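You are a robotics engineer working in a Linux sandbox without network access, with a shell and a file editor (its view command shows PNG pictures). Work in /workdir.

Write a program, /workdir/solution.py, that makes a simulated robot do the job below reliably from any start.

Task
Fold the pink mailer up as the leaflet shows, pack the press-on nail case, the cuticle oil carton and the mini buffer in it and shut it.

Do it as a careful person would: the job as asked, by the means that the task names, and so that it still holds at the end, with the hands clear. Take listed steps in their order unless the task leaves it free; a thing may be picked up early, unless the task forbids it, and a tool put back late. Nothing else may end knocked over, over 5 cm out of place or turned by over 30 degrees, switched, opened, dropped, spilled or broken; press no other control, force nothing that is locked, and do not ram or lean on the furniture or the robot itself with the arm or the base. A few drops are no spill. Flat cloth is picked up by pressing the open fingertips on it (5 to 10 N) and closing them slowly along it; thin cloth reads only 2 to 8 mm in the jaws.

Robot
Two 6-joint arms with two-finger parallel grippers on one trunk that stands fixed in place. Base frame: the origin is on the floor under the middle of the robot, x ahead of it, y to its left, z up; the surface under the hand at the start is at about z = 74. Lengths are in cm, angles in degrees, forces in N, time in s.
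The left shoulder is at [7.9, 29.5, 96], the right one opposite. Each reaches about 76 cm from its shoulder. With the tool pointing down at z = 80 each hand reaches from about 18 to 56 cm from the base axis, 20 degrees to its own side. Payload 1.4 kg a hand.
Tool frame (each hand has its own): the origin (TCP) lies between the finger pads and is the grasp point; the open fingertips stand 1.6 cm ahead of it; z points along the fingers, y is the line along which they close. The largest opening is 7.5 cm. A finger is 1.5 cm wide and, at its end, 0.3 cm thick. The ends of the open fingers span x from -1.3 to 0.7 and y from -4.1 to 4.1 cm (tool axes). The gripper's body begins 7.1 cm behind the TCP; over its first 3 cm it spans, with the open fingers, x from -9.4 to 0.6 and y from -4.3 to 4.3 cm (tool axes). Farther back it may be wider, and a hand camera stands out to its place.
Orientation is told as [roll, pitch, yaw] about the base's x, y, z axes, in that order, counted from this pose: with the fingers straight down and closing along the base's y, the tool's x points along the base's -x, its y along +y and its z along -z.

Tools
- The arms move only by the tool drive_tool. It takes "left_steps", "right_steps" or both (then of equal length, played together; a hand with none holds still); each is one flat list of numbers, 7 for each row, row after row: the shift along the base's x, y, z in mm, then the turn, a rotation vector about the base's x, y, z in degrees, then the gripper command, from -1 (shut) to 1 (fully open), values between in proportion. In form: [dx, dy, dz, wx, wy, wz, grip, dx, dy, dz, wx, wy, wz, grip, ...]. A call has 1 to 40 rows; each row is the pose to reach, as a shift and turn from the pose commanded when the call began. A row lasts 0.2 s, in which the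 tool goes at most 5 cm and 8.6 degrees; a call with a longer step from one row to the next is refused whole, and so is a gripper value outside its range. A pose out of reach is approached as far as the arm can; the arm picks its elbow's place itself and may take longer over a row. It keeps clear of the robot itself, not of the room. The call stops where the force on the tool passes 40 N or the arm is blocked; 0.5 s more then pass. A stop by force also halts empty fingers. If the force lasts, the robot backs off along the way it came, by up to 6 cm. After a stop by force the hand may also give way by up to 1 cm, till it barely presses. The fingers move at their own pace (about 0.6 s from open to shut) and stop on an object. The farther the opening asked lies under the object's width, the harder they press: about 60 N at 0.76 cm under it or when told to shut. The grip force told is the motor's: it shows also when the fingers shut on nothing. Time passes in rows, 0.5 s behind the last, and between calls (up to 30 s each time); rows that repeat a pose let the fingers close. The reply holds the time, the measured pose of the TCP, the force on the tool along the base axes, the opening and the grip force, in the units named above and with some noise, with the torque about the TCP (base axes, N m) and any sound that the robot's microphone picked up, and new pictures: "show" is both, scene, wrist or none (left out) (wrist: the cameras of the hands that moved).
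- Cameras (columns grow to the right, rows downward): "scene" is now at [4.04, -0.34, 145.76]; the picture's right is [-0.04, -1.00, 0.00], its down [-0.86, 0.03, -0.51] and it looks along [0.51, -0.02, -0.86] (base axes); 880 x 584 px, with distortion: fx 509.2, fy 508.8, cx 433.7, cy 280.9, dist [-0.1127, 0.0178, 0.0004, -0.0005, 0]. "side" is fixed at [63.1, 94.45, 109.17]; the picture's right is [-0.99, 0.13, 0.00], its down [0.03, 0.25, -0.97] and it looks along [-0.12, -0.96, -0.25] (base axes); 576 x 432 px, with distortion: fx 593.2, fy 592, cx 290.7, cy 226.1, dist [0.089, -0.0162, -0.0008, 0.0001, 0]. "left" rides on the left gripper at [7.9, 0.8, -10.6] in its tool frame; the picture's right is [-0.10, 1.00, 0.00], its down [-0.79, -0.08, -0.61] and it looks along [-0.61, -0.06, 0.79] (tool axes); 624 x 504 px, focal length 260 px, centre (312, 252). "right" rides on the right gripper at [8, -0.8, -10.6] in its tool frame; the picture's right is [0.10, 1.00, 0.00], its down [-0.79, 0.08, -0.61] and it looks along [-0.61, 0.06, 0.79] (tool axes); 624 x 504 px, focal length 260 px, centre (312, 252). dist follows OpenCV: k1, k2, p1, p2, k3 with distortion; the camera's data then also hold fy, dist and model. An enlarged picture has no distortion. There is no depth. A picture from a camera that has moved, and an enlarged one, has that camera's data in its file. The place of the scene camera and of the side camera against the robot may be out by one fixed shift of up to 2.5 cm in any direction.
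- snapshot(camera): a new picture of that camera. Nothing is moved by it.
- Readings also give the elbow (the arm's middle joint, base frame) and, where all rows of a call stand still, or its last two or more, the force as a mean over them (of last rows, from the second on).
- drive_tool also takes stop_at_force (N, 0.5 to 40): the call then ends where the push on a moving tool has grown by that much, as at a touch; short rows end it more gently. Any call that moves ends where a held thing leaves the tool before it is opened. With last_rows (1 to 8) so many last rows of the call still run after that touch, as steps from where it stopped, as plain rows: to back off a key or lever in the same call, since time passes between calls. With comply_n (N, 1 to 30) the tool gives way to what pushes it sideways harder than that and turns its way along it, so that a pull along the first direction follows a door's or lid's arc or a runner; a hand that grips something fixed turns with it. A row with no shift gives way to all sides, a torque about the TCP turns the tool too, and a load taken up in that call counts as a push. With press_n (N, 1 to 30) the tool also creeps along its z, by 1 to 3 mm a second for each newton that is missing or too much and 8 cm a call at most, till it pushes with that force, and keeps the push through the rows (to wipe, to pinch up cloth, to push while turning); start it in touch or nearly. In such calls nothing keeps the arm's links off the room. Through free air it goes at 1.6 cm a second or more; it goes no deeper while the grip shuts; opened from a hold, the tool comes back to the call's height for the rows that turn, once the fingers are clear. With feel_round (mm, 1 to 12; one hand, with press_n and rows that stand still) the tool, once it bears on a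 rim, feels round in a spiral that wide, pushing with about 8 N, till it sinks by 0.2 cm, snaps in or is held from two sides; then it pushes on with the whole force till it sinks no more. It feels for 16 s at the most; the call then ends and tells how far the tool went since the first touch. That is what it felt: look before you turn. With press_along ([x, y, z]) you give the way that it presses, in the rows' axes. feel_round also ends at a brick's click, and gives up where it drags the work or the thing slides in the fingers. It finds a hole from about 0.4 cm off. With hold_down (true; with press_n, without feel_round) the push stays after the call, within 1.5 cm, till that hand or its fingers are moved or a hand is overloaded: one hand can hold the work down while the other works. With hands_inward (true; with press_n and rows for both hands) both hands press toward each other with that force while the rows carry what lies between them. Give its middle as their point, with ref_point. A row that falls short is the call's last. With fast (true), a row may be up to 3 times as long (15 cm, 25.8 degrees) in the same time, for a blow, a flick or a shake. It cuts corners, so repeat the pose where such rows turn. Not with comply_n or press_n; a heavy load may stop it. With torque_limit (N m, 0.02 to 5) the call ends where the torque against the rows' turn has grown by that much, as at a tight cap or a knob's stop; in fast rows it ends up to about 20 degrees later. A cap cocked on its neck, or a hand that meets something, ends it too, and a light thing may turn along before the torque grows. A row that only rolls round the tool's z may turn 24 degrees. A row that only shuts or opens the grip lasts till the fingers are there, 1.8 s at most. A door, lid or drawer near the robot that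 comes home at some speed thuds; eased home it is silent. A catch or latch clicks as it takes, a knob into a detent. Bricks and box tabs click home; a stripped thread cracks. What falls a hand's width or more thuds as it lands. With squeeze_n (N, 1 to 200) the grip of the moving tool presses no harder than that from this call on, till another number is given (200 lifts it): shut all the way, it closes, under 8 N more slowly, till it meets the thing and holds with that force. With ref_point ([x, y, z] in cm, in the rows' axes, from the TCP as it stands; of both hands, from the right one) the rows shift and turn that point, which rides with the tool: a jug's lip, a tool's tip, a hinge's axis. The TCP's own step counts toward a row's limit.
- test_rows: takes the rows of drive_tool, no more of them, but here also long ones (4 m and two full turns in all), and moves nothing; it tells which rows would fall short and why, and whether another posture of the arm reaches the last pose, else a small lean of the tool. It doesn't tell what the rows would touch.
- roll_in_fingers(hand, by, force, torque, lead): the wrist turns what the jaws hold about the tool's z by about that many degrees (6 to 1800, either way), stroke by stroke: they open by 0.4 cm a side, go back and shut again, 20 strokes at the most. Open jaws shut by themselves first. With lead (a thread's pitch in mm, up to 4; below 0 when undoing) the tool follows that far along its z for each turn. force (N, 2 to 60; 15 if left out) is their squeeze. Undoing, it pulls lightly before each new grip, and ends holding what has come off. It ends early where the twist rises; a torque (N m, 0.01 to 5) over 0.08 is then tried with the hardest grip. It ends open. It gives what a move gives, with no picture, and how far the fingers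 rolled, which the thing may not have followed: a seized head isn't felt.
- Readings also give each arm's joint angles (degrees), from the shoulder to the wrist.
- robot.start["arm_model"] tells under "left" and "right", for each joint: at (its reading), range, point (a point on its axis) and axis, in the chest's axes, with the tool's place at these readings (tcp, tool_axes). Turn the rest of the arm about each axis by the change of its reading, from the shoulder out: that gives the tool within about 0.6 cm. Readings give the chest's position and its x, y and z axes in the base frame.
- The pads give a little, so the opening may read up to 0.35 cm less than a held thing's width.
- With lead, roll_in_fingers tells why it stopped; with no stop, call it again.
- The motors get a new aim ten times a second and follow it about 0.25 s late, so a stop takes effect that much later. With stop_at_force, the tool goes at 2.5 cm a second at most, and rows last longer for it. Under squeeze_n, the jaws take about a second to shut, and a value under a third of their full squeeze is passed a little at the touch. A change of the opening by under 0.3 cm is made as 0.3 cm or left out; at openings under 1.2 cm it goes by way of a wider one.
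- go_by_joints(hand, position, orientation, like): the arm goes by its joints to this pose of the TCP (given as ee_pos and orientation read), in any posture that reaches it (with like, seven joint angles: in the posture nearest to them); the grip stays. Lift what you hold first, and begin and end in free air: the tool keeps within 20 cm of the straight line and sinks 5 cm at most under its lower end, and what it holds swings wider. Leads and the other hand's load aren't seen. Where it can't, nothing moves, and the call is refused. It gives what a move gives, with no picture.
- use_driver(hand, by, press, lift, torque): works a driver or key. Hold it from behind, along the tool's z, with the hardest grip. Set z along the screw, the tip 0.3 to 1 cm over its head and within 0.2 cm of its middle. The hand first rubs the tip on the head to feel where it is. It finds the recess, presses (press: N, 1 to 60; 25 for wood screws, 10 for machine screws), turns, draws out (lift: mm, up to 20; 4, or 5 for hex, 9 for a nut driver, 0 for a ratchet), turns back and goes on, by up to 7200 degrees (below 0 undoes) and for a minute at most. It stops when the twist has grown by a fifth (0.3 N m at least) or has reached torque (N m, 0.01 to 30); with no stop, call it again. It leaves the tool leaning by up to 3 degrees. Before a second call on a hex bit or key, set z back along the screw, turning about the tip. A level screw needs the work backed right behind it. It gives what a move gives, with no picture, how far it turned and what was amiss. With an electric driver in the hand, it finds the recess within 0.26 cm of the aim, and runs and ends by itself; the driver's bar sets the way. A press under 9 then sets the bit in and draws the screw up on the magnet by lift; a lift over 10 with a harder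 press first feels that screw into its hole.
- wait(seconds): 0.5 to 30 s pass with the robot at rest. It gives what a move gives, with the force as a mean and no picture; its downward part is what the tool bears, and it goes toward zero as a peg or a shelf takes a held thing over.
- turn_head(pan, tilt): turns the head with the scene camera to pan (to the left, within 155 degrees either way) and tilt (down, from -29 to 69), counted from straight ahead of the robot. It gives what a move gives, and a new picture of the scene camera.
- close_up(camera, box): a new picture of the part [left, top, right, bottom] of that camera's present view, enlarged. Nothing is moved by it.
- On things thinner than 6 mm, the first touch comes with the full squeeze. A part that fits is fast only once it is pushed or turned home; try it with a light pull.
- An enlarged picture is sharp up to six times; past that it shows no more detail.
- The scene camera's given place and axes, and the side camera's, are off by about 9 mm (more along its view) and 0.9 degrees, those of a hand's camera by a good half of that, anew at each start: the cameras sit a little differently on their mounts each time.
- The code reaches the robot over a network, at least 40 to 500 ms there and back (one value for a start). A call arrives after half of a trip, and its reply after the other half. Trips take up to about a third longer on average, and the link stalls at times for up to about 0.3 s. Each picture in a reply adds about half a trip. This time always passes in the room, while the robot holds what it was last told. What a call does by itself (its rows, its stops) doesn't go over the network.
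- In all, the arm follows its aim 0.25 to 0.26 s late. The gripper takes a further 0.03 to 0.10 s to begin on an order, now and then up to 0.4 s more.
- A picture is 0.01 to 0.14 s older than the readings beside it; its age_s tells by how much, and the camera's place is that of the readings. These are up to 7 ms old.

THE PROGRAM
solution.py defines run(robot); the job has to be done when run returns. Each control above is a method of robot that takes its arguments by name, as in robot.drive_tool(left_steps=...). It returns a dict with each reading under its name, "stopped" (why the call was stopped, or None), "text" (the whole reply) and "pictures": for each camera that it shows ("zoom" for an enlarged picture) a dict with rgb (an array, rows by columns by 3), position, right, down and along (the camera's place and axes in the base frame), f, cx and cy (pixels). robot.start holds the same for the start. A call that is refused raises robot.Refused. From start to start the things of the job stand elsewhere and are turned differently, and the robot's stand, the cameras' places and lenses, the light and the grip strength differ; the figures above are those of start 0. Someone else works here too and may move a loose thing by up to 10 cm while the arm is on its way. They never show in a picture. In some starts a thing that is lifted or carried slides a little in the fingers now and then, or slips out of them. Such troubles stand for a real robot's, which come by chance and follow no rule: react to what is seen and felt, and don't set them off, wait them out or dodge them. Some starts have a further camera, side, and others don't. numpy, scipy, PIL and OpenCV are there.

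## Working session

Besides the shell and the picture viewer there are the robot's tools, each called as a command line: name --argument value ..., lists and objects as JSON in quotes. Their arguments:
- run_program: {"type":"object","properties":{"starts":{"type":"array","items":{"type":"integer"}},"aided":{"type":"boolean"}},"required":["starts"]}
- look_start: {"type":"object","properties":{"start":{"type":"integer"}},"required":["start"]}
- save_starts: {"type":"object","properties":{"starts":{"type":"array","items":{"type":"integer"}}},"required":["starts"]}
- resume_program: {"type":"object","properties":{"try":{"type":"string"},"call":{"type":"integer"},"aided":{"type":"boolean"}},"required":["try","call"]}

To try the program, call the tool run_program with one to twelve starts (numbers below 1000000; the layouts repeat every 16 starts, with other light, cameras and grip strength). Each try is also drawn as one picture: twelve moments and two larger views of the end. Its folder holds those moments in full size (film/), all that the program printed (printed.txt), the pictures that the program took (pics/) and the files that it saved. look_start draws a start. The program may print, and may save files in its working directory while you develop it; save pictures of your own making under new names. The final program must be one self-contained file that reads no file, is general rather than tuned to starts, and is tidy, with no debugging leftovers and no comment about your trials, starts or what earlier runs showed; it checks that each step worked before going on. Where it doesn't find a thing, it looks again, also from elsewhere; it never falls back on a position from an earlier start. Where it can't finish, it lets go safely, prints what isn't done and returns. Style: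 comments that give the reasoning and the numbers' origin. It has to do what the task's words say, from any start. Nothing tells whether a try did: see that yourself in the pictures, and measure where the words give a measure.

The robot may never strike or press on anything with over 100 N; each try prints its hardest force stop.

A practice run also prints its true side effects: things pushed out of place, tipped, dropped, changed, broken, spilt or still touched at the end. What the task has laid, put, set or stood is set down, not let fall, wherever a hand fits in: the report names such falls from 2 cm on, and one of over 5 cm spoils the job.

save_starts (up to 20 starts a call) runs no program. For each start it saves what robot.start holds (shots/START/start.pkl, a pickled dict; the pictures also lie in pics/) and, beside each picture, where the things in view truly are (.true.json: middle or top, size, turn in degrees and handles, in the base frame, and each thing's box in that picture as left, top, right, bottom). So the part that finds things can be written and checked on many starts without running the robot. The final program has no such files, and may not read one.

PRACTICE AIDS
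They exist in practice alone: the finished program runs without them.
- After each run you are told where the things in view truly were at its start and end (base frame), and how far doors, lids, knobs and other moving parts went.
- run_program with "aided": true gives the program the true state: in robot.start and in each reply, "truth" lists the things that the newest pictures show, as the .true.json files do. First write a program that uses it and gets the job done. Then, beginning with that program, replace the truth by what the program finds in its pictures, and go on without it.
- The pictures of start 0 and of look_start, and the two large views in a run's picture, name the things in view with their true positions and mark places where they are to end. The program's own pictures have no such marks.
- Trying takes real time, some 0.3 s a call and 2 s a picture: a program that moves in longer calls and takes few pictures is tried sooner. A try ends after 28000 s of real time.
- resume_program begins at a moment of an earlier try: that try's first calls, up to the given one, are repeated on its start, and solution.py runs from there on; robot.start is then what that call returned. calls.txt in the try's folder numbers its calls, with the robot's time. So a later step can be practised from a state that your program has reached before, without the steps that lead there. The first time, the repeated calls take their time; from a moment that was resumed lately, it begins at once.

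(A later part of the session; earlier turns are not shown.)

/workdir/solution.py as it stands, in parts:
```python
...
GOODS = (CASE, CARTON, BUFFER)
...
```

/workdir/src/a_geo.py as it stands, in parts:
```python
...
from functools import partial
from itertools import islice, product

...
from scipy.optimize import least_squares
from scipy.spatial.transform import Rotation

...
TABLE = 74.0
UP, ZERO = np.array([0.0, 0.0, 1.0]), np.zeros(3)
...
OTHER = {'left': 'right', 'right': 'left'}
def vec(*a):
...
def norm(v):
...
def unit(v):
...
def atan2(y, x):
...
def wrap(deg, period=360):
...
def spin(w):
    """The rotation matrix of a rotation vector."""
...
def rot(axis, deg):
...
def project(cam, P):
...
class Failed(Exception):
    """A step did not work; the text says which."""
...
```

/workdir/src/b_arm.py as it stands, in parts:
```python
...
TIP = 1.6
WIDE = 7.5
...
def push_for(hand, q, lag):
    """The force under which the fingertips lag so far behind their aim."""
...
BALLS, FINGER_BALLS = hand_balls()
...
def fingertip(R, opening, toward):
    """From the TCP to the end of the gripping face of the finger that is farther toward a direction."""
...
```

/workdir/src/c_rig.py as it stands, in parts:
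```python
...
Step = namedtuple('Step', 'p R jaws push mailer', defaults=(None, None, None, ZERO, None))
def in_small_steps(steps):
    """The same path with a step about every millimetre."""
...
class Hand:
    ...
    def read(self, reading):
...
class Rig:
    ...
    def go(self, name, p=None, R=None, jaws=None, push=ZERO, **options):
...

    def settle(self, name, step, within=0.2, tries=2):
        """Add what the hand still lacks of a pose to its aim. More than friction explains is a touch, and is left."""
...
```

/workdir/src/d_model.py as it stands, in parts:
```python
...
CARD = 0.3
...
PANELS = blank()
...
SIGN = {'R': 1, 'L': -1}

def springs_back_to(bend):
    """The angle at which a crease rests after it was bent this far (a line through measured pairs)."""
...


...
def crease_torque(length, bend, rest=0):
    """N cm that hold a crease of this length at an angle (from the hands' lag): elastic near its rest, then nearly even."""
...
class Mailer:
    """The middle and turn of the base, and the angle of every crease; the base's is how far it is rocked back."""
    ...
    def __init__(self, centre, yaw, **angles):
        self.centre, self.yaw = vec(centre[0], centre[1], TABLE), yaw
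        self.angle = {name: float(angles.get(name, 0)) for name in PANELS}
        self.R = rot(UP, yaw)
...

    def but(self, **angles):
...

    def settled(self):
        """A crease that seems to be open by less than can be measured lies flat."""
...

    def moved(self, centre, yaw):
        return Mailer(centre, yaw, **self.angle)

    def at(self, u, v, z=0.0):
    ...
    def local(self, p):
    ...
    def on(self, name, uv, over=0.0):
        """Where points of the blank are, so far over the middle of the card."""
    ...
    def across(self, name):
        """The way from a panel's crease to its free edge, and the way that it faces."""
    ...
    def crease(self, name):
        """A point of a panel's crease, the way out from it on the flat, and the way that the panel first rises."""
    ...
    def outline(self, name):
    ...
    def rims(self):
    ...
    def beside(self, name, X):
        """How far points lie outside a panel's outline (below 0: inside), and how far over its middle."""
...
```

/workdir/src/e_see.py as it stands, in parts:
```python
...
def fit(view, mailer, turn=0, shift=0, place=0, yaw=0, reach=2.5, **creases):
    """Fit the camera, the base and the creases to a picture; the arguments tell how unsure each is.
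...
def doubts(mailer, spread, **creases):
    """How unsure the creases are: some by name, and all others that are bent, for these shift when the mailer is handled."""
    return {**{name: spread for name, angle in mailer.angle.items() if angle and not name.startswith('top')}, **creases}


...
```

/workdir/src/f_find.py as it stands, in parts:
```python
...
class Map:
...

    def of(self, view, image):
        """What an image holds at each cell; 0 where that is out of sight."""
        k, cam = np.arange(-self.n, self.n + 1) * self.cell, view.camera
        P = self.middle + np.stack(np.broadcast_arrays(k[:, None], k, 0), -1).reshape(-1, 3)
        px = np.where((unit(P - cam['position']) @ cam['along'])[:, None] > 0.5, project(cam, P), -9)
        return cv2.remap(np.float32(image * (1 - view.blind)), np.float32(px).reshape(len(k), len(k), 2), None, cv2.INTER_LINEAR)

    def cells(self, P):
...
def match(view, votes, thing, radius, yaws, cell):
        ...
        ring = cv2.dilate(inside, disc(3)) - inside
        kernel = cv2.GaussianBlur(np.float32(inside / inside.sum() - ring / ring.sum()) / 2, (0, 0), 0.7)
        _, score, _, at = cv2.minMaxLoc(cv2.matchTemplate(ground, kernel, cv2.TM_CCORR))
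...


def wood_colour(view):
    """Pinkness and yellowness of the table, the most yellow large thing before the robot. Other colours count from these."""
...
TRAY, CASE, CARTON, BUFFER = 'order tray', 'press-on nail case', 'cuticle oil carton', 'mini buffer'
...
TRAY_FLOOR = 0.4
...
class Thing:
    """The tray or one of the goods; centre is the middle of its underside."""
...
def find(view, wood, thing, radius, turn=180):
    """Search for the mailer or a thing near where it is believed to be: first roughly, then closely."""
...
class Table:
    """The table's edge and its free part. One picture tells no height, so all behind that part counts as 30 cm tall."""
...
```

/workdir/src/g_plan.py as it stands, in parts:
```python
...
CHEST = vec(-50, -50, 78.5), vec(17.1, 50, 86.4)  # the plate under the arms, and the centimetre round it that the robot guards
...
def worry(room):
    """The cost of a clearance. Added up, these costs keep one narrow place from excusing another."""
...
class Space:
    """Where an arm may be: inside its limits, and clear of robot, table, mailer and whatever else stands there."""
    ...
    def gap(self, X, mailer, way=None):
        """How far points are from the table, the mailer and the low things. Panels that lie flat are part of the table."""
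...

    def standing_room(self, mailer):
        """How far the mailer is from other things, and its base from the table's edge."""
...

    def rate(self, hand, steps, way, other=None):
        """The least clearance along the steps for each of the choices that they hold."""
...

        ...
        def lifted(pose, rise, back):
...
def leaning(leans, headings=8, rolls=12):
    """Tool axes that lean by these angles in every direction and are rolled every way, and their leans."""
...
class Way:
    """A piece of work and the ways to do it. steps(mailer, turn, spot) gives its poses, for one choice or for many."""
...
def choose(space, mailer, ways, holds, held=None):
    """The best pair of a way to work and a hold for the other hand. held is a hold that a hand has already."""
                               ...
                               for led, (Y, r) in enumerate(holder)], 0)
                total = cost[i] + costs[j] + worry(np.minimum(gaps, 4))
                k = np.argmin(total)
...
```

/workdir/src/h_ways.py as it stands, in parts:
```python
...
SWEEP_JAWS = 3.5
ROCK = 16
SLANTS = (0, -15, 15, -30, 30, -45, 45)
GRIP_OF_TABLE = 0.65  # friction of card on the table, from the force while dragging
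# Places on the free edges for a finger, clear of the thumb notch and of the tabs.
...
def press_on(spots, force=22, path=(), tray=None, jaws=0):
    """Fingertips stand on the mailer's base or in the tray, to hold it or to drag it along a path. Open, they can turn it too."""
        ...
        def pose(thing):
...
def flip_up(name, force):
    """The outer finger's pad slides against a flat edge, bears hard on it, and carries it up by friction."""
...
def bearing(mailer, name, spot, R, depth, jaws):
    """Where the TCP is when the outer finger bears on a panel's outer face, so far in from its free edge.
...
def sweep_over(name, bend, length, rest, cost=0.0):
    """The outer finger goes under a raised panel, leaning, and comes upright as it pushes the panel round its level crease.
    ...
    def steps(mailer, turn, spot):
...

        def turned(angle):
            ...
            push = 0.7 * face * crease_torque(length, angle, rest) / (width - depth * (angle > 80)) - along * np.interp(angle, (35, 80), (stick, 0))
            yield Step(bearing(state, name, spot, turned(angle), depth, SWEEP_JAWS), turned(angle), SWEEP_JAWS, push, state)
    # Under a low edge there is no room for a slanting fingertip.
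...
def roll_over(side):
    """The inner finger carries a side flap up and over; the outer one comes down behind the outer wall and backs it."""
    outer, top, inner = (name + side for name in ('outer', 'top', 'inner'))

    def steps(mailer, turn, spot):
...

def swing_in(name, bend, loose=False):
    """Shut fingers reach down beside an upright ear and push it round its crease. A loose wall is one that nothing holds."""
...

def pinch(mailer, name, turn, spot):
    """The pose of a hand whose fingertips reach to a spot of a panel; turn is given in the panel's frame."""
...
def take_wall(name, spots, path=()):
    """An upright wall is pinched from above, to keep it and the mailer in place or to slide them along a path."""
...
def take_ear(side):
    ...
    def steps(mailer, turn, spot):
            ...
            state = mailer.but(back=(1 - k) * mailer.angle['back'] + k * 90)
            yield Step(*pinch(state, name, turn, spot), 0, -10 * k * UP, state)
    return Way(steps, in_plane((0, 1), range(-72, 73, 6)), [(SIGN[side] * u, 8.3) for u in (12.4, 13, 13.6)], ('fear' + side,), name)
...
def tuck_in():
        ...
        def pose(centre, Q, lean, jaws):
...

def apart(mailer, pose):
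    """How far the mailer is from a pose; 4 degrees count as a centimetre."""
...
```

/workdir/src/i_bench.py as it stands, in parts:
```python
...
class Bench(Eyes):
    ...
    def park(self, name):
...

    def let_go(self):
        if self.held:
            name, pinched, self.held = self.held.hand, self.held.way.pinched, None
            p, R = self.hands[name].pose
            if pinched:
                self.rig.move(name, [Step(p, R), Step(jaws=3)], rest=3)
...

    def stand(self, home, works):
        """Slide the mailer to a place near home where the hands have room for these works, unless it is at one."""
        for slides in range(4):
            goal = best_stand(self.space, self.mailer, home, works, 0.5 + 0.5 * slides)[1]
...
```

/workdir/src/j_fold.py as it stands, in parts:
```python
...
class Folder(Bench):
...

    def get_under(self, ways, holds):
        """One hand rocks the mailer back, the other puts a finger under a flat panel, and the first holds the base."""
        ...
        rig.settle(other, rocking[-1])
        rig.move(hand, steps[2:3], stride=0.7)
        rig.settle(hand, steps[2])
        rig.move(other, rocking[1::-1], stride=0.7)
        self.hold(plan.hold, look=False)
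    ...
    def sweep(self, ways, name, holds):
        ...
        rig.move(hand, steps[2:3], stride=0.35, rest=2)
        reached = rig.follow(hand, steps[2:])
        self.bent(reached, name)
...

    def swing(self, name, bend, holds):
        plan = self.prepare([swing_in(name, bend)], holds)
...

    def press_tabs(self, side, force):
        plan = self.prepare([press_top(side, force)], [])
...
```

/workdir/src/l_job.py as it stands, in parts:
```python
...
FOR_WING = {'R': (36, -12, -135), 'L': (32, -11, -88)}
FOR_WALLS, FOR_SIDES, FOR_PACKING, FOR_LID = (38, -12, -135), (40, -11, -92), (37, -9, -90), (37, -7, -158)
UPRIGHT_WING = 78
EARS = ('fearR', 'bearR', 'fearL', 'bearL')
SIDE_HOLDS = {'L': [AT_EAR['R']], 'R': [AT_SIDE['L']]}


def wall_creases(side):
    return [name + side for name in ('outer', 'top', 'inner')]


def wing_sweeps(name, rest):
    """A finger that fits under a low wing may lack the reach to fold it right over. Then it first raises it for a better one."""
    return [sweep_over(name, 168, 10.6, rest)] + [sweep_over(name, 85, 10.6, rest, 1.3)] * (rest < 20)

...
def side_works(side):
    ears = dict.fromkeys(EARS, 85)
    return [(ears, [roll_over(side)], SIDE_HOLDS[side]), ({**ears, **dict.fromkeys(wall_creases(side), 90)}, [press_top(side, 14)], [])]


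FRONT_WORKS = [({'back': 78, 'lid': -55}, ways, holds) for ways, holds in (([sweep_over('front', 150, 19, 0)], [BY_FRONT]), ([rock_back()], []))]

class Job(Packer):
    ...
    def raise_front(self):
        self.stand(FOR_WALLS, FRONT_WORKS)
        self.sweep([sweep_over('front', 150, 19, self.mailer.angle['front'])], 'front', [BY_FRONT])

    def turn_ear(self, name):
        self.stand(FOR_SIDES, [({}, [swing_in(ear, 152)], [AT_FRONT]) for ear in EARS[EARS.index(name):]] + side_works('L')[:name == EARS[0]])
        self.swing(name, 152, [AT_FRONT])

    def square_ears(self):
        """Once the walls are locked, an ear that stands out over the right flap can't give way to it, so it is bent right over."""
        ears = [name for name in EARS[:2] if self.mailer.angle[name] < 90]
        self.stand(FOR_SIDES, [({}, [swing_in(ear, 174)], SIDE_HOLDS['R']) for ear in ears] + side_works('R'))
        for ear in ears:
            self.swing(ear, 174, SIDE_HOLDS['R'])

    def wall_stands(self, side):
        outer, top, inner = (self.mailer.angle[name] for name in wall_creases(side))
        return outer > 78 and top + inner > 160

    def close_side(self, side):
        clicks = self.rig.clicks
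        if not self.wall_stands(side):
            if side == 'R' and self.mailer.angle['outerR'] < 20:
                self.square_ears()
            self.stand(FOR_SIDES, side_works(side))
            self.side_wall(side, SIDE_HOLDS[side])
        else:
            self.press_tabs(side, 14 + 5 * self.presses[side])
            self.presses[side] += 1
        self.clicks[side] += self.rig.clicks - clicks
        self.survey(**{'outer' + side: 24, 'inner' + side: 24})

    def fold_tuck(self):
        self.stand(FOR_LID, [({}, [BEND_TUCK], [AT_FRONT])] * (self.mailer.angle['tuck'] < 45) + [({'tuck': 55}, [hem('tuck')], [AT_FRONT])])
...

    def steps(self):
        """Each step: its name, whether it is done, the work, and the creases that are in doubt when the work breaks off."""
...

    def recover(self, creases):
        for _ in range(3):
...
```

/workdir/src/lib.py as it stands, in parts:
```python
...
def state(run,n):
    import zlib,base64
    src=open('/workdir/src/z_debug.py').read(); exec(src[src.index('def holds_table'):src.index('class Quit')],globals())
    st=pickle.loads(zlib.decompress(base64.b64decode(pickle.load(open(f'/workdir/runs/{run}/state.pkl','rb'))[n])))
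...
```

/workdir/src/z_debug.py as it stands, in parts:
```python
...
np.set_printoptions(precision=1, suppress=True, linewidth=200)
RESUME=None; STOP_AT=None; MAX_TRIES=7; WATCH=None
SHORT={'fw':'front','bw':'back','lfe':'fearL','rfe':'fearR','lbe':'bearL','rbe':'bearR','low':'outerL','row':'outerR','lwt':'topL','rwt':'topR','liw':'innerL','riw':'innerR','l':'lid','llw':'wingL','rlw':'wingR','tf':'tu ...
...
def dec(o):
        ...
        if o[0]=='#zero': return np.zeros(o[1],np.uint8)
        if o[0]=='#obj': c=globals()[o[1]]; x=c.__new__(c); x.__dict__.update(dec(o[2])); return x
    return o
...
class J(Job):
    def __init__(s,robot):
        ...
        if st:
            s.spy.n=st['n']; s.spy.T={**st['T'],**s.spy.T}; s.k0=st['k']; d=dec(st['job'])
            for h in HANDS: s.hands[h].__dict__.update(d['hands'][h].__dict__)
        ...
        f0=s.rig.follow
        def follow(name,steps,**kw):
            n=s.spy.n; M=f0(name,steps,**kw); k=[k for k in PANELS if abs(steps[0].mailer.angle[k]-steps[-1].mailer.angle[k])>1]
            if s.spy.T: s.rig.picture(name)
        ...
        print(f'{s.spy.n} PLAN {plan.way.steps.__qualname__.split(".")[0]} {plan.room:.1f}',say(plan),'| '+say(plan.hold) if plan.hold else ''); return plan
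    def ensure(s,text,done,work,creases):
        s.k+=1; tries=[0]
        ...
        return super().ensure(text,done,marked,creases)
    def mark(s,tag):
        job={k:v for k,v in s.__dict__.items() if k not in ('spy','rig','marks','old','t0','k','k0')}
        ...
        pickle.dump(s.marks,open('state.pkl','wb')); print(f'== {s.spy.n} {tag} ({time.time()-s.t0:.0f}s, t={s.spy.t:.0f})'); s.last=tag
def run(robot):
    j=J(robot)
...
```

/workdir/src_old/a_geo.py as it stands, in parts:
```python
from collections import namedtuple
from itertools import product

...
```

View /workdir/v/m.png

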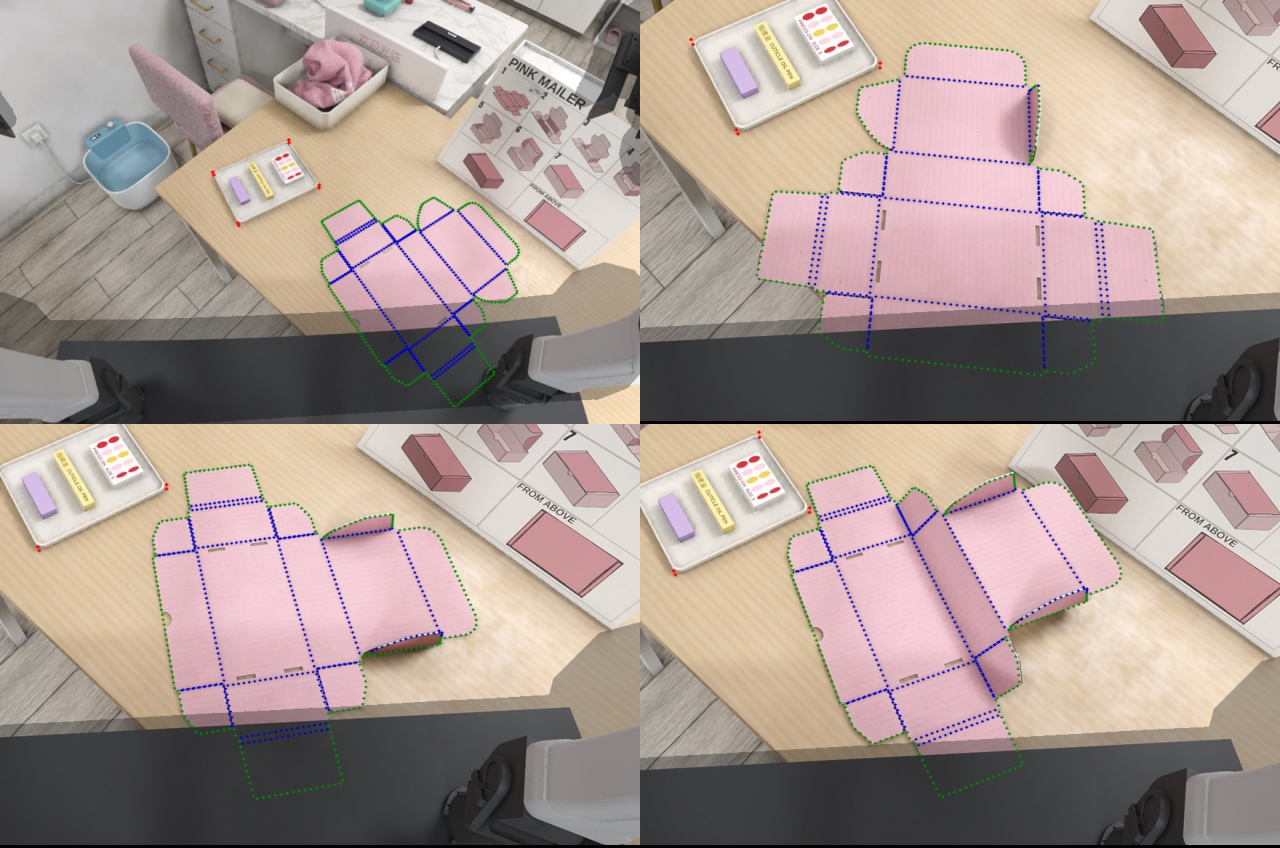

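```bash
cd /workdir/src; cat > t.py <<'E'
from sub import *
# ---- imports
sub('a_geo.py',"from scipy.spatial.transform","from scipy.sparse import csgraph, csr_matrix\nfrom scipy.spatial.transform")
sub('a_geo.py',"from itertools import islice, product","from itertools import product")
# ---- follow
cut('c_rig.py',"    def follow(","    def settle(",'''    def follow(self, name, steps, pace=1.3, most=4.5, finger=ZERO):
        """Work along a path against a load that is only roughly known. Gives the mailer as far as it was bent.

        The aim gains a pace with each call, but in the direction that the path has where the lagging hand truly is.
        If only one finger works, its side is given, so that the jaws may open or close on the way.
        """
        hand, path = self.hands[name], in_small_steps(steps)
        P = vec([step.p + fingertip(step.R, step.jaws, finger) for step in path])
        along = np.r_[0, np.cumsum(norm(np.diff(P, axis=0)))]
        tangents, i, lag, aside = unit(np.gradient(P, axis=0)), 0, 0.0, np.zeros(3)
        while along[-1] - along[i] > 0.25 and lag < most and norm(hand.push) < 23:
            k = min(np.searchsorted(along, along[i] + pace), len(P) - 1)
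            try:
                self.move(name, [path[k]._replace(push=path[k].push + push_for(name, hand.joints, lag * tangents[k] + aside))], stride=0.7)
            except OutOfReach:
                lag = most
            tip = hand.pose[0] + fingertip(hand.pose[1], hand.opening, finger)
            i += np.argmin(norm(P[i:k + 25] - tip))
            lag += max(along[k] - along[i], 0.3) if k == len(P) - 1 else along[k] - along[i]
            aside += 0.6 * (P[i] - tip)
            aside -= tangents[i] * (aside @ tangents[i])
            aside *= min(1, 2.5 / (norm(aside) + 1e-9))
        return path[i].mailer

''')
# ---- model: a finished side wall fixes its creases
cut('d_model.py',"    def settled(","    def moved(",'''    def stands(self, side):
        """Whether a side wall is rolled in. One that is not held by its tabs springs much farther open."""
        outer, top, inner = (self.angle[name] for name in wall_creases(side))
        return outer > 75 and top + inner > 148

    def settled(self):
        """A crease that seems to be open by less than can be measured lies flat, and a side wall squares all that it holds."""
        square = [name for side in SIGN if self.stands(side) for name in (*wall_creases(side), 'fear' + side, 'bear' + side, 'front', 'back')]
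        return self.but(**{**{name: 0 for name, angle in self.angle.items() if abs(angle) < 7}, **dict.fromkeys(square, 90)})

''')
sub('d_model.py',"def springs_back_to(",'''def wall_creases(side):
    return [name + side for name in ('outer', 'top', 'inner')]


def springs_back_to(''')
cut('l_job.py',"def wall_creases(","def wing_sweeps(","")
sub('e_see.py',"some by name, and all others that are bent, for these shift when the mailer is handled.","some by name, and all that are neither flat nor held square, for these shift in handling.")
sub('e_see.py',"if angle and not name","if angle % 90 and not name")
sub('f_find.py',"inside / inside.sum() - ring / ring.sum()","inside / max(inside.sum(), 1) - ring / max(ring.sum(), 1)")
# ---- planner
cut('g_plan.py',"    def standing_room(","    def rate(","")
sub('g_plan.py',"worry(np.minimum(gaps, 4))","worry(np.minimum(gaps - 1, 4))")
# ---- ways
sub('h_ways.py',"""            yield Step(bearing(state, name, spot, turned(angle), depth, SWEEP_JAWS), turned(angle), SWEEP_JAWS, push, state)""",
"""            opening = np.interp(angle, (17, 65), (jaws, SWEEP_JAWS))
            yield Step(bearing(state, name, spot, turned(angle), depth, opening), turned(angle), opening, push, state)""")
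sub('h_ways.py',"    outer, top, inner = (name + side for name in ('outer', 'top', 'inner'))\n","    outer, top, inner = wall_creases(side)\n")
cut('h_ways.py',"def swing_in(","def pinch(",'''def swing_in(name):
    """Shut fingers reach down beside an ear whose wall is held upright, and push it right round its crease."""
    wall, radii = PANELS[name][0], BALLS[:FINGER_BALLS, 3]
    (s, _), (_, t) = PANELS[name][2], PANELS[wall][2]

    def against(state, R, spot):
        """The TCP's place when the fingers, which widen upward, touch the ear."""
        p = state.on(name, spot[..., :2]) - TIP * R[..., 2]
        outside, over = state.beside(name, p[..., None, :] + BALLS[:FINGER_BALLS, :3] @ np.swapaxes(R, -1, -2))
        return p - np.where(outside < radii / 2, over + radii + CARD / 2, 0).max(-1)[..., None] * state.across(name)[1]

    def steps(mailer, turn, spot):
        mailer, rest = mailer if mailer.angle[wall] > 70 else mailer.but(**{wall: 86}), mailer.angle[name]
        for angle in np.linspace(rest, EAR_BEND, 2 + int((EAR_BEND - rest) / 20)):
            state = mailer.but(**{name: angle})
            # The third number of a spot tells how far the hand rolls along with the ear.
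            R, face = mailer.R @ turn @ spin(spot[..., 2:] * s * t * np.interp(angle, (20, 150), (0, 1)) * UP), state.across(name)[1]
            p = against(state, R, spot)
            if angle == rest:
                yield Step(p - 1.6 * face - 6 * R[..., 2], R, 0, ZERO, mailer)
                yield Step(p - 1.6 * face, R, 0, ZERO, mailer)
            yield Step(p, R, 0, 0.8 * crease_torque(5.65, angle, rest) / 3.8 * face, state)
    R, lean = leaning((0, 14, 28, 42))
    heel = atan2(t * R[:, 1, 0], -s * R[:, 0, 0])
    keep, spots = np.abs(heel + 25) < 90, [(s * 13.5, t * 8.8, roll) for roll in (0, 45, 90)]
    return Way(steps, (R[keep], (lean / 40 + np.abs(heel + 15) / 120)[keep]), spots, (name, wall), cost=(0, 0.15, 0.4))


''')
sub('h_ways.py',"ROCK = 16\n","ROCK = 16\nEAR_BEND, FRONT_BEND = 170, 156  # as far as they go: then they spring back to about upright\n")
sub('h_ways.py',"""            yield Step(*pinch(state, name, turn, spot), 0, -10 * k * UP, state)""",
"""            yield Step(*pinch(state, name, turn, spot), 0, -k * np.interp(state.angle[name], (0, 80), (3, 10)) * UP, state)""")
cut('h_ways.py',"def apart(",None,'''def apart(pose, other):
    """How far poses (x, y, yaw) are from each other; 4 degrees count as a centimetre."""
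    off = vec(pose) - other
    return np.hypot(norm(off[..., :2]), wrap(off[..., 2]) / 4)


def handles(mailer):
    """The panels by which the mailer can be slid and turned."""
    return ['front'] if mailer.angle['front'] > 55 else [name for name in ('wingR', 'wingL') if mailer.angle[name] > 55]


class Slides:
    """The poses within the hands' reach to which the mailer can be slid without touching anything, and the ways there."""

    GRID = np.stack(np.meshgrid(np.arange(22, 56, 1.5), np.arange(-33, 13, 1.5), np.arange(-200, -44, 5), indexing='ij'), -1)
    POSES, NODES = GRID.reshape(-1, 3), np.arange(GRID.size // 3).reshape(GRID.shape[:3])

    def __init__(self, space, mailer):
        self.mailer, self.first = mailer, np.argmin(apart(mailer.pose, self.POSES))
        self.room = self.clearances(space).ravel()
        a = self.NODES[1:-1, 1:-1, 1:-1].ravel()
        a, b = np.repeat(a, 27), (a[:, None] + self.NODES[:3, :3, :3].ravel() - self.NODES[1, 1, 1]).ravel()
        free = np.minimum(self.room[a], self.room[b]) > min(0.3, self.room[self.first] - 0.1)
        a, b = a[free], b[free]
        cost = apart(self.POSES[a], self.POSES[b]) * (1 + 2 * (worry(self.room[a]) + worry(self.room[b])) ** 2)
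        self.before = csgraph.dijkstra(csr_matrix((cost, (a, b)), (len(self.room),) * 2), False, self.first, True)[1]

    def clearances(self, space):
        """Flat card passes under the robot's chest, and raised card over the tray. The base may jut over the table's edge."""
        table, X = space.table, self.mailer.local(self.mailer.rims())
        ground = table.map.points()
        maps = np.stack([np.min([table.free] + [thing.gap(ground) for thing in space.things.values()], 0),
                         np.minimum(table.free, ground[..., 0] - CHEST[1][0]), table.inside + 4.5])
        kinds = [X[X[:, 2] < 4], X[X[:, 2] > 3], self.mailer.local(self.mailer.outline('base'))]
        places = np.pad(self.GRID[:, :, :1, :2], ((0, 0), (0, 0), (0, 0), (0, 1)))
        return np.stack([np.min([table.map.read(image, places + points @ rot(UP, yaw).T).min(-1) for image, points in zip(maps, kinds) if len(points)], 0)
                         for yaw in self.GRID[0, 0, :, 2]], -1)

    def state(self, pose):
        return self.mailer.moved(pose, pose[2])

    def stands(self, home):
        nodes = self.NODES[::2, ::2, ::2].ravel()
        poses = self.POSES[nodes[(self.before[nodes] >= 0) & (self.room[nodes] > 1)]]
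        return map(self.state, poses[np.argsort(apart(home, poses))[:90]])

    def path(self, goal):
        nodes = [np.argmin(apart(goal.pose, self.POSES) + 99 * (self.before < 0))]
        while self.before[nodes[0]] >= 0:
            nodes.insert(0, self.before[nodes[0]])
        poses = self.POSES[nodes]
        poses[1:-1] = (poses[:-2] + 2 * poses[1:-1] + poses[2:]) / 4
        return [self.mailer, *map(self.state, poses[:0:-2][::-1])]


def best_stand(space, mailer, home, works, inertia=0.5):
    """A score and a pose near home with room for all works; each is the angles that it starts from, its ways and its holds."""
    def score(state, bonus, floor):
        bonus, room = bonus - 0.035 * apart(home, state.pose), enough
        for k, (angles, ways, holds) in enumerate(works):
            if room + bonus > floor:
                plan = choose(space, state.but(**angles), ways, holds)
                room = min(room, plan.room if plan else -2)
                if room + bonus <= floor:
                    works.insert(0, works.pop(k))
        return room + bonus - 2 * (room < 0.2)
    works, enough = list(works), 1.3
    best = score(mailer, inertia, -np.inf), mailer
    for state in Slides(space, mailer).stands(home) if best[0] < enough else ():
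        best = max(best, (score(state, 0, best[0]), state), key=lambda pair: pair[0])
    return best


def plan_slide(space, mailer, goal):
    """The grip that slides the mailer to a goal, or as far toward it as one grip reaches. A handle is better than friction."""
    path = Slides(space, mailer).path(goal)
    force, jaws = (22, WIDE) if abs(wrap(goal.yaw - mailer.yaw)) > 5 else (12, 0)
    for by_handle, share in product((True, False), (1, 0.75, 0.5, 0.3)):
        part = path[:1 + int(np.ceil(share * (len(path) - 1)))]
        ways = ([take_wall(name, HANDLES[name], part) for name in handles(mailer)] if by_handle
                else [press_on(list(product((-5, 0, 5), (-3, 3, 9)[:2 + (mailer.angle['back'] < 7)])), force, part, jaws=jaws)])
        plan = choose(space, mailer, ways, [])
        if plan and plan.room > 0.4:
            return plan
    raise Failed('no hand can slide the mailer to where there is room')


''')
sub('d_model.py',"        self.angle = {name: float","        self.pose = np.r_[self.centre[:2], yaw]\n        self.angle = {name: float")
sub('f_find.py','''    def of(self, view, image):
        """What an image holds at each cell; 0 where that is out of sight."""
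        k, cam = np.arange(-self.n, self.n + 1) * self.cell, view.camera
        P = self.middle + np.stack(np.broadcast_arrays(k[:, None], k, 0), -1).reshape(-1, 3)
        px = np.where((unit(P - cam['position']) @ cam['along'])[:, None] > 0.5, project(cam, P), -9)
        return cv2.remap(np.float32(image * (1 - view.blind)), np.float32(px).reshape(len(k), len(k), 2), None, cv2.INTER_LINEAR)
''','''    def points(self):
        k = np.arange(-self.n, self.n + 1) * self.cell
        return self.middle + np.stack(np.broadcast_arrays(k[:, None], k, 0), -1)

    def of(self, view, image):
        """What an image holds at each cell; 0 where that is out of sight."""
        P, cam = self.points(), view.camera
        px = np.where((unit(P - cam['position']) @ cam['along'])[..., None] > 0.5, project(cam, P), -9)
        return cv2.remap(np.float32(image * (1 - view.blind)), np.float32(px), None, cv2.INTER_LINEAR)
''')
cut('i_bench.py',"        for slides in range(4):",None,'''        for inertia in (0.5, 1.2):
            goal = best_stand(self.space, self.mailer, home, works, inertia)[1]
            for near in (0.8, 2, 3):
                if apart(goal.pose, self.mailer.pose) > near:
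                    plan = plan_slide(self.space, self.mailer, goal)
                    self.let_go()
                    self.park(OTHER[plan.hand])
                    self.hold(plan)
                    self.survey()
            if goal is self.mailer:
                return


''')
# ---- folding
sub('j_fold.py',"""        rig.move(hand, steps[2:3], stride=0.7)
        rig.settle(hand, steps[2])
        rig.move(other""","""        self.slip_under(hand, steps)
        rig.move(other""")
sub('j_fold.py',"    def get_under(",'''    def slip_under(self, hand, steps):
        """A leaning finger that is pushed along the table digs in, so it goes a little above it."""
        self.rig.move(hand, [Step(steps[1].p + 0.7 * UP), Step(steps[2].p + 0.7 * UP), steps[2]], stride=0.7)
        self.rig.settle(hand, steps[2])

    def get_under(''')
sub('j_fold.py',"reached = rig.follow(hand, steps[2:])","reached = rig.follow(hand, steps[2:], finger=self.mailer.crease(name)[1])")
cut('j_fold.py',"    def swing(","    def press_tabs(",'''    def lean_back(self, angle):
        """The hand that holds a back ear turns the back wall to an angle."""
        hand, by = self.hands[self.held.hand], angle - self.mailer.angle['back']
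        (p, R), Q, pivot = hand.aim, rot(self.mailer.u, by), self.mailer.crease('back')[0]
        self.rig.go(hand.name, pivot + Q @ (p - pivot), Q @ R, push=hand.push, stride=1)
        self.mailer = self.mailer.but(back=angle)

    def swing(self, name, holds):
        plan = self.prepare([swing_in(name)], holds)
        rig, hand, wall = self.rig, plan.hand, PANELS[name][0]
        self.look(hand, **{name: 6, wall: 6})
        steps = plan.steps(self.mailer)
        rig.move(hand, steps[:2], stride=1.5)
        reached = rig.follow(hand, steps[1:], pace=1.8, most=2.5)
        self.bent(reached, name)
        back = [Step(step.p, step.R) for step in steps[-2:0:-1] if self.mailer.angle[name] - 35 < step.mailer.angle[name] <= reached.angle[name]]
        rig.move(hand, back, stride=1.5)
        p, R = self.hands[hand].aim
        rig.go(hand, p - 6 * R[:, 2], stride=1.5)
        self.measure(hand, **{name: 24})

    def tilt_for(self, plan, side):
        """The holding hand tilts the mailer by 8 degrees, so that the other can put its finger under the side flap."""
        (p, R), Q, pivot = self.hands[plan.hold.hand].aim, rot(-SIGN[side] * self.mailer.v, 8), self.mailer.at(-SIGN[side] * 9.82, 0)
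        self.rig.go(plan.hold.hand, pivot + Q @ (p - pivot), Q @ R, push=-5 * UP, stride=1)
        self.slip_under(plan.hand, plan.steps(self.mailer))
        self.rig.go(plan.hold.hand, p, R, push=-10 * UP, stride=0.7)

    def side_wall(self, side, holds):
        plan = self.prepare([roll_over(side)], holds)
        rig, hand, (outer, _, inner) = self.rig, self.hands[plan.hand], wall_creases(side)
        ears, inward, by_ear = ('fear' + side, 'bear' + side), -SIGN[side] * self.mailer.u, plan.hold.way in AT_EAR.values()
        # An ear that is left outside could not be put right once the tabs are in.
        self.measure(hand.name, **dict.fromkeys(ears, 20))
        if min(self.mailer.angle[ear] for ear in ears) < 60:
            raise Failed('an ear is not turned in')
        steps = plan.steps(self.mailer)
        rig.move(hand.name, steps[:2], stride=1.2)
        if self.mailer.angle[outer] < 10:
            self.tilt_for(plan, side)
        half = max(len(steps) - 5, 2)
        if half > 2:
            if by_ear and self.mailer.angle[ears[1]] < 95:
                # The flap would jam under an ear that stands out over it, unless that ear's end is lifted.
                self.lean_back(77)
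            self.mailer = self.mailer.but(**{name: angle for name, angle in rig.follow(hand.name, steps[2:half + 1], 2, finger=inward).angle.items()
                                             if name in wall_creases(side)})
            if by_ear:
                self.lean_back(89)
            # The wrist has turned far, and its error with it.
            self.measure(hand.name, **{outer: 24, inner: 24})
            if self.mailer.angle[outer] < 60:
                raise Failed('the outer wall did not rise')
        rig.follow(hand.name, steps[half:-1], 2, 3, inward)
        rig.move(hand.name, steps[-1:], stride=0.4)
        rig.settle(hand.name, steps[-1])
        rig.go(hand.name, jaws=0, rest=3)
        if hand.opening > 2 * CARD:
            self.mailer = self.mailer.but(**dict.fromkeys(wall_creases(side), 90))
        # Under the full squeeze the inner wall can't slide down into its slots.
        rig.go(hand.name, *hand.pose, squeeze_n=10, rest=2)
        rig.go(hand.name, push=-14 * UP, stride=1)
        p, R = hand.pose
        rig.go(hand.name, p, R, stride=1)
        rig.go(hand.name, jaws=2.8, squeeze_n=200, rest=2)
        rig.go(hand.name, p - 7 * R[:, 2])

''')
# ---- job
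sub('l_job.py',"(40, -11, -92)","(41, -11, -84)")
sub('l_job.py',"* (rest < 20)","* (rest < 35)")
sub('l_job.py',"SIDE_HOLDS = {'L': [AT_EAR['R']], 'R': [AT_SIDE['L']]}","HOLDS = {'fearR': [AT_FRONT], 'bearR': [AT_EAR['L']], 'fearL': [AT_FRONT], 'bearL': [AT_EAR['R']], 'L': [AT_EAR['R']], 'R': [AT_SIDE['L']]}")
sub('l_job.py',"[roll_over(side)], SIDE_HOLDS[side])","[roll_over(side)], HOLDS[side])")
sub('l_job.py',"dict.fromkeys(EARS, 85)","dict.fromkeys(EARS, 90)")
sub('l_job.py',"sweep_over('front', 150, 19, 0)","sweep_over('front', FRONT_BEND, 19, 0)")
sub('l_job.py',"sweep_over('front', 150, 19, self","sweep_over('front', FRONT_BEND, 19, self")
cut('l_job.py',"    def turn_ear(","    def fold_tuck(",'''    def turn_ear(self, name):
        """The place is chosen for the ears that are still to come too, which saves sliding."""
        later = [ear for ear in EARS if self.mailer.angle[ear] <= TURNED_EAR]
        self.stand(FOR_SIDES, [(dict.fromkeys(later[:k], 90), [swing_in(ear)], HOLDS[ear]) for k, ear in enumerate(later)] + side_works('L')[:1])
        self.stand(FOR_SIDES, [({}, [swing_in(name)], HOLDS[name])], 1.2)
        rest = self.mailer.angle['back']
        self.swing(name, HOLDS[name])
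        if name == 'bearR' and self.mailer.angle[name] > TURNED_EAR:
            self.lean_back(min(rest + 8, 68))

    def close_side(self, side):
        clicks = self.rig.clicks
        try:
            if self.mailer.stands(side):
                self.presses[side] += 1
                self.press_tabs(side, 9 + 5 * self.presses[side])
            else:
                self.stand(FOR_SIDES, side_works(side), 0.9)
                # Once the walls are locked, an ear that stands out over the flap can't give way to it.
                for ear in EARS[:2] if side == 'R' and self.mailer.angle['outerR'] < 20 else ():
                    if self.mailer.angle[ear] < 82:
                        self.swing(ear, HOLDS[side])
                self.side_wall(side, HOLDS[side])
        finally:
            self.clicks[side] += self.rig.clicks - clicks
        self.survey(**side_doubts(side))

''')
sub('l_job.py',"FRONT_WORKS = ",'''def side_doubts(side):
    return {'outer' + side: 24, 'inner' + side: 24, 'back': 10, 'front': 4}


FRONT_WORKS = ''')
sub('l_job.py',"UPRIGHT_WING = 78","UPRIGHT_WING, TURNED_EAR = 78, 74")
cut('l_job.py',"    def steps(self):","    def recover(",'''    def stages(self):
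        """Lists of steps. A step is a name, whether it is done, the work, and the creases in doubt if that breaks off."""
        def bent(name, least):
            return lambda: self.mailer.angle[name] > least

        def side_wall(side):
            # Each of its two tabs clicks as it goes home.
            return ('roll the side walls in', lambda: self.mailer.stands(side) and max(self.clicks[side], self.presses[side]) > 1,
                    partial(self.close_side, side), side_doubts(side))
        yield [('find the mailer', lambda: self.mailer is not None, self.survey, {})]
        yield [('bend the wings', lambda some=some: some(self.mailer.angle['wing' + side] > UPRIGHT_WING for side in SIGN),
                self.raise_wing, {'wingR': 26, 'wingL': 26}) for some in (any, all)]
        yield [('raise the back wall', bent('back', 52), self.raise_back, {'back': 20, 'lid': 20, 'wingR': 10})]
        yield [('raise the front wall', bent('front', 70), self.raise_front, {'front': 26, 'fearR': 11, 'fearL': 11})]
        yield [('turn the ears in', bent(ear, TURNED_EAR), partial(self.turn_ear, ear), {'back': 10, ear: 24}) for ear in EARS] + [side_wall('L')]
        yield [side_wall('R')]
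        yield [('pack the ' + name, partial(self.is_packed, name), partial(self.pack, name), {}) for name in GOODS]
        yield [('put the tray back', lambda: self.tray_home is None or norm(self.space.things[TRAY].centre - self.tray_home) < 2.5,
                lambda: self.drag_tray(self.tray_home), {})]
        yield [('fold the tuck flap', bent('tuck', 80), self.fold_tuck, {'lid': 12, 'tuck': 25})]
        yield [('shut the lid', bent('lid', 83), self.close_lid, {'lid': 25, 'tuck': 20})]

''')
cut('l_job.py',"    def ensure(","def run(",'''    def attempt(self, text, work, creases):
        """After any trouble, get clear and look at everything again."""
        try:
            work()
        except Failed as trouble:
            print(f'Trying to {text}: {trouble}.')
            self.recover(creases)

    def finish(self, stage):
        """Work at the first step that is not done, for a later look may show that an earlier one has failed."""
        tries = [0] * len(stage)
        while True:
            k = next((k for k, (_, done, *_) in enumerate(stage) if not done()), None)
            if k is None or tries[k] == TRIES:
                return [] if k is None else stage[k:]
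            tries[k] += 1
            self.attempt(stage[k][0], *stage[k][2:])

    def do(self):
        stages = list(self.stages())
        for k, stage in enumerate(stages):
            left = self.finish(stage)
            if left:
                self.recover({})
                print('Not done: ' + ', '.join(dict.fromkeys(text for text, *_ in sum(stages[k + 1:], left))) + '.')
                return
        print('The mailer is folded, packed and shut.')


''')
sub('l_job.py',"EARS = (","TRIES = 7\nEARS = (")
sub('i_bench.py',"    def stand(self, home, works):","    def stand(self, home, works, inertia=0.5):")
sub('i_bench.py',"for inertia in (0.5, 1.2):","for inertia in (inertia, 1.2):")
# ---- debug
cut('z_debug.py',"    def ensure(","    def mark(",'''    def finish(s,stage):
        s.k+=1
        if s.k<s.k0: return []
        if STOP_AT and STOP_AT in stage[0][0]: s.mark(stage[0][0]); raise Quit
        return super().finish(stage)
    def attempt(s,text,work,creases):
        s.mark(text)
        if time.time()-s.t0>MAX_TIME: raise Quit
        super().attempt(text,work,creases)
''')
sub('z_debug.py',"MAX_TRIES=7;","MAX_TIME=9000; K0=None;")
sub('z_debug.py',"s.k0=st['k']","s.k0=K0 or st['k']")
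sub('z_debug.py',"x.__dict__.update(dec(o[2])); return x","x.__dict__.update(dec(o[2])); return x.but() if o[1]=='Mailer' else x")
sub('z_debug.py',"def follow(name,steps,**kw):\n            n=s.spy.n; M=f0(name,steps,**kw)","def follow(name,steps,*a,**kw):\n            n=s.spy.n; M=f0(name,steps,*a,**kw)")
E
python3 t.py; cat dry.py; grep -n "standing_room\|apart(\|wall_stands\|SIDE_HOLDS" [a-l]_*.py | cut -c1-110
```

```text
from lib import *
from multiprocessing import Pool
def dry(s):
    v,M,tray,tab,q=survey(s); m=truth(s)['pink mailer']; v.shift=v.shift+(m['centre']-M.centre)*(1,1,0); tray=tray.moved(tray.centre+(m['centre']-M.centre)*(1,1,0),tray.yaw); M=M.moved(m['centre'],m['yaw'])
    S=Space(); S.table=Table(v,v.wood,M,tray); S.things={TRAY:tray}; out=f'{s}:'; t0=time.time()
    def stand(tag,home,works,**after):
        nonlocal M,out; out+=f' | {tag}'
        for _ in range(4):
            g=best_stand(S,M,home,works,.5+.5*_)[1]
            if g is M: break
            try: pl=plan_slide(S,M,g)
            except Failed: out+=' NOSLIDE'; M=g; continue
            st=[x.mailer for x in pl.steps(M)]; M=st[-1]; c=min(S.standing_room(x) for x in st[4:])
            out+=f' {pl.hand[0]}({M.centre[0]:.0f},{M.centre[1]:.0f},{M.yaw:.0f})'+(f'HIT{c:.1f}' if c<.3 else '')
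        r=[choose(S,M.but(**a),w,h) for a,w,h in works]; out+=' %.1f'%min(p.room if p else -1 for p in r); M=M.but(**after)
    a,b='LR'; stand(a,FOR_WING[a],wing_works(M,a),**{'wing'+a:93}); stand(b,FOR_WING[b],wing_works(M,b),**{'wing'+b:93})
    if os.environ.get('W'): return out
    stand('Z',FOR_WALLS,[({}, Z_FOLDS, [BY_BACK])] + FRONT_WORKS,back=78,lid=-55,front=84)
    stand('E',FOR_SIDES,[({}, [swing_in(ear, 150)], [AT_FRONT]) for ear in EARS]+side_works('L')[:1],**dict.fromkeys(EARS,84))
    for k in 'LR': stand('S'+k,FOR_SIDES,side_works(k),**dict.fromkeys(wall_creases(k)+['front','back'],90))
    stand('T',FOR_LID,[({}, [BEND_TUCK], [AT_FRONT]),({'tuck': 55}, [hem('tuck')], [AT_FRONT])],tuck=95); stand('C',FOR_LID,[({}, [tuck_in()], [])])
    return out+f' {time.time()-t0:.0f}s'
if __name__=='__main__':
    with Pool(2) as P:
        for o in P.imap(dry,[int(a) for a in sys.argv[1:]] or SET): print(o)
h_ways.py:331:def apart(pose, other):
h_ways.py:349:        self.mailer, self.first = mailer, np.argmin(apart(mailer.pose, self.POSES))
h_ways.py:355:        cost = apart(self.POSES[a], self.POSES[b]) * (1 + 2 * (worry(self.room[a]) + worry(self.
h_ways.py:375:        return map(self.state, poses[np.argsort(apart(home, poses))[:90]])
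h_ways.py:378:        nodes = [np.argmin(apart(goal.pose, self.POSES) + 99 * (self.before < 0))]
h_ways.py:389:        bonus, room = bonus - 0.035 * apart(home, state.pose), enough
i_bench.py:248:                if apart(goal.pose, self.mailer.pose) > near:
```

```bash
cd /workdir/src; cat > t.py <<'E'
from sub import *
s=open('j_fold.py').read(); a=s.index("    def lean_back("); b=s.index("    def swing("); lb=s[a:b]
sub('j_fold.py',lb,"")
sub('i_bench.py',"""    def let_go(self):
        if self.held:
""",lb+"""    def let_go(self):
        if self.held:
            if self.held.way in AT_EAR.values() and not self.mailer.stands('L'):
                self.lean_back(64)  # where it would spring to
""")
cut('l_job.py',"        self.stand(FOR_SIDES, [({}, [swing_in(name)], HOLDS[name])], 1.2)","    def close_side(","        self.swing(name, HOLDS[name])\n\n")
sub('h_ways.py',"- 2 * (room < 0.2)","- 5 * (room < 0.2)")
sub('h_ways.py',"""key=lambda pair: pair[0])
    return best
""","""key=lambda pair: pair[0])
    return best if best[0] > -2 or len(works) == 1 else best_stand(space, mailer, home, works[:(len(works) + 1) // 2], inertia)
""")
sub('h_ways.py',"enumerate(works):\n            if room","enumerate(hardest_first):\n            if room")
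sub('h_ways.py',"works.insert(0, works.pop(k))","hardest_first.insert(0, hardest_first.pop(k))")
sub('h_ways.py',"works, enough = list(works), 1.3","hardest_first, enough = list(works), 1.3")
sub('h_ways.py','''    """A score and a pose near home with room for all works; each is the angles that it starts from, its ways and its holds."""''',
'''    """A score and a pose near home with room for all works, or else for the first ones.

    A work is the angles that it starts from, its ways and its holds.
    """''')
E
python3 t.py; ls ../runs | tr '\n' ' ' | tail -c 700; cat > dry.py <<'E'
from lib import *
from multiprocessing import Pool
import glob
class D(Job):
    def __init__(s,n):
        s.out=f'{n}:'; s.clicks,s.presses,s.flips=(dict.fromkeys(SIGN,0) for _ in range(3)); s.rig=type('R',(),{'clicks':0})
        f=sorted(glob.glob(f'/workdir/runs/1??_start{n}/view0003h.pkl'))
        v=view(None,f[-1]) if f else headview(shot(n)); v.turn,v.shift=np.eye(3),ZERO; w=wood_colour(v)
        M=fit(v,find(v,w,Mailer((45,-5),0),40)[0],turn=.6,shift=1.5,place=9,yaw=9)[0]; tray=find(v,w,Thing(TRAY,vec(55,5,TABLE),0),40,90)[0]
        s.mailer=M; s.space=Space(); s.space.table=Table(v,w,M,tray); s.space.things={TRAY:tray}
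        s.goods={k:find(v,w,Thing(k,tray.centre+TRAY_FLOOR*UP,0),13)[0] for k in GOODS}
    def set(s,tag,ways,holds,**a):
        p=s.plan(ways,holds); s.out+=f' {tag}'+(f'={p.room:.1f}' if p.room<.8 else ''); s.mailer=s.mailer.but(**a).settled(); return p
    def survey(s,**k): pass
    def let_go(s): pass
    def park(s,n): pass
    def hold(s,plan): M=s.mailer=s.mailer.moved(plan.steps(s.mailer)[-1].mailer.centre,plan.steps(s.mailer)[-1].mailer.yaw); s.out+=f' {plan.hand[0]}{"" if plan.way.pinched else "p"}({M.centre[0]:.0f},{M.centre[1]:.0f},{M.yaw:.0f})'
    def flip(s,n,h,f): s.set('f'+n[-1],[flip_up(n,f)],h,**{n:17})
    def sweep(s,w,n,h):
        p=s.plan(w,h); s.set(n[0]+n[-1],w,h,**{n:82 if n=='front' else 93 if p.way is w[0] else 48})
    def back_wall(s): s.set('Z',Z_FOLDS,[BY_BACK],back=58,lid=-58)
    def swing(s,n,h): s.set(n[0]+n[-1],[swing_in(n)],h,**{n:92})
    def side_wall(s,k,h): s.set('S'+k,[roll_over(k)],h,**dict.fromkeys(wall_creases(k),90)); s.rig.clicks+=2
    def find_goods(s): s.space.things.update(s.goods)
    def prepare(s,w,h): return s.set('P',w,h)
    def pick(s,*a): pass
    def put(s,plan,t): g=plan.way.spot[plan.i]; s.goods[t.name]=t.moved(s.mailer.at(*g[2:4],CARD),s.mailer.yaw+g[4])
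    def look_at(s,*a): return False
    def drag_tray(s,goal):
        try: super().drag_tray(goal)
        except Failed as e:
            if 'room' in str(e): raise
        t=s.space.things[TRAY]; d=goal-t.centre; s.out+=f'tray{d[:2].round()}'
        for k,g in s.goods.items():
            if not s.is_packed(k): s.goods[k]=g.moved(g.centre+d,g.yaw)
        s.space.things[TRAY]=t.moved(goal,t.yaw); s.find_goods()
    def bend_tuck(s): s.set('T',[BEND_TUCK],[AT_FRONT],tuck=55)
    def hem(s,n): s.set('H',[hem(n)],[AT_FRONT],tuck=95)
    def shut(s): s.set('C',[tuck_in()],[])
    def attempt(s,text,work,c):
        try: work()
        except Failed as e: s.out+=f' FAIL[{text}: {e}]'; raise
def dry(n):
    d=D(n); t0=time.time()
    try:
        for st in d.stages(): d.finish(st)
    except Failed: pass
    return d.out+f' {time.time()-t0:.0f}s'
if __name__=='__main__':
    with Pool(2) as P:
        for o in P.imap(dry,[int(a) for a in sys.argv[1:]] or range(15)): print(o,flush=True)
E
OMP_NUM_THREADS=1 OPENBLAS_NUM_THREADS=1 python3 dry.py 10 2
```

```text
075_start3 076_start3 077_start3 078_start3 079_start3 080_start3 081_start3 082_start3 083_start3 084_start3 085_start3 086_start3 087_start3 088_start3 089_start3 090_start3 091_start3 092_start3 093_start3 094_start3 095_start3 096_start3 097_start3 098_start3 099_start3 100_start3 102_start0 102_start1 102_start11 102_start12 102_start14 102_start2 102_start3 102_start4 102_start5 102_start6 102_start7 102_start8 103_start2 103_start3 103_start5 104_start2 105_start2 106_start2 107_start2 108_start13 108_start5 108_start9 109_start0 109_start13 109_start2 109_start3 109_start5 109_start9 110_start9 111_start0 111_start10 111_start13 111_start2 111_start3 111_start5 111_start7 111_start9 10: rp(28,-15,-130) fR wR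 r(25,-15,-90) fL wL r(34,-15,-170) Z r(37,-21,-90) ft=0.3 r(37,-9,-80) fR bR fL bL SL l(37,-3,-90) SR Ptray[ 0. 12.] P=0.7 P P Ptray[  0. -12.] FAIL[fold the tuck flap: the hands have no room] 482s
2: rp(31,-12,-70) fL wL r(37,-12,-140) fR wR Z ft r(43,-12,-80) fR bR fL bL SL SR P P P FAIL[fold the tuck flap: the hands have no room] 41s
```

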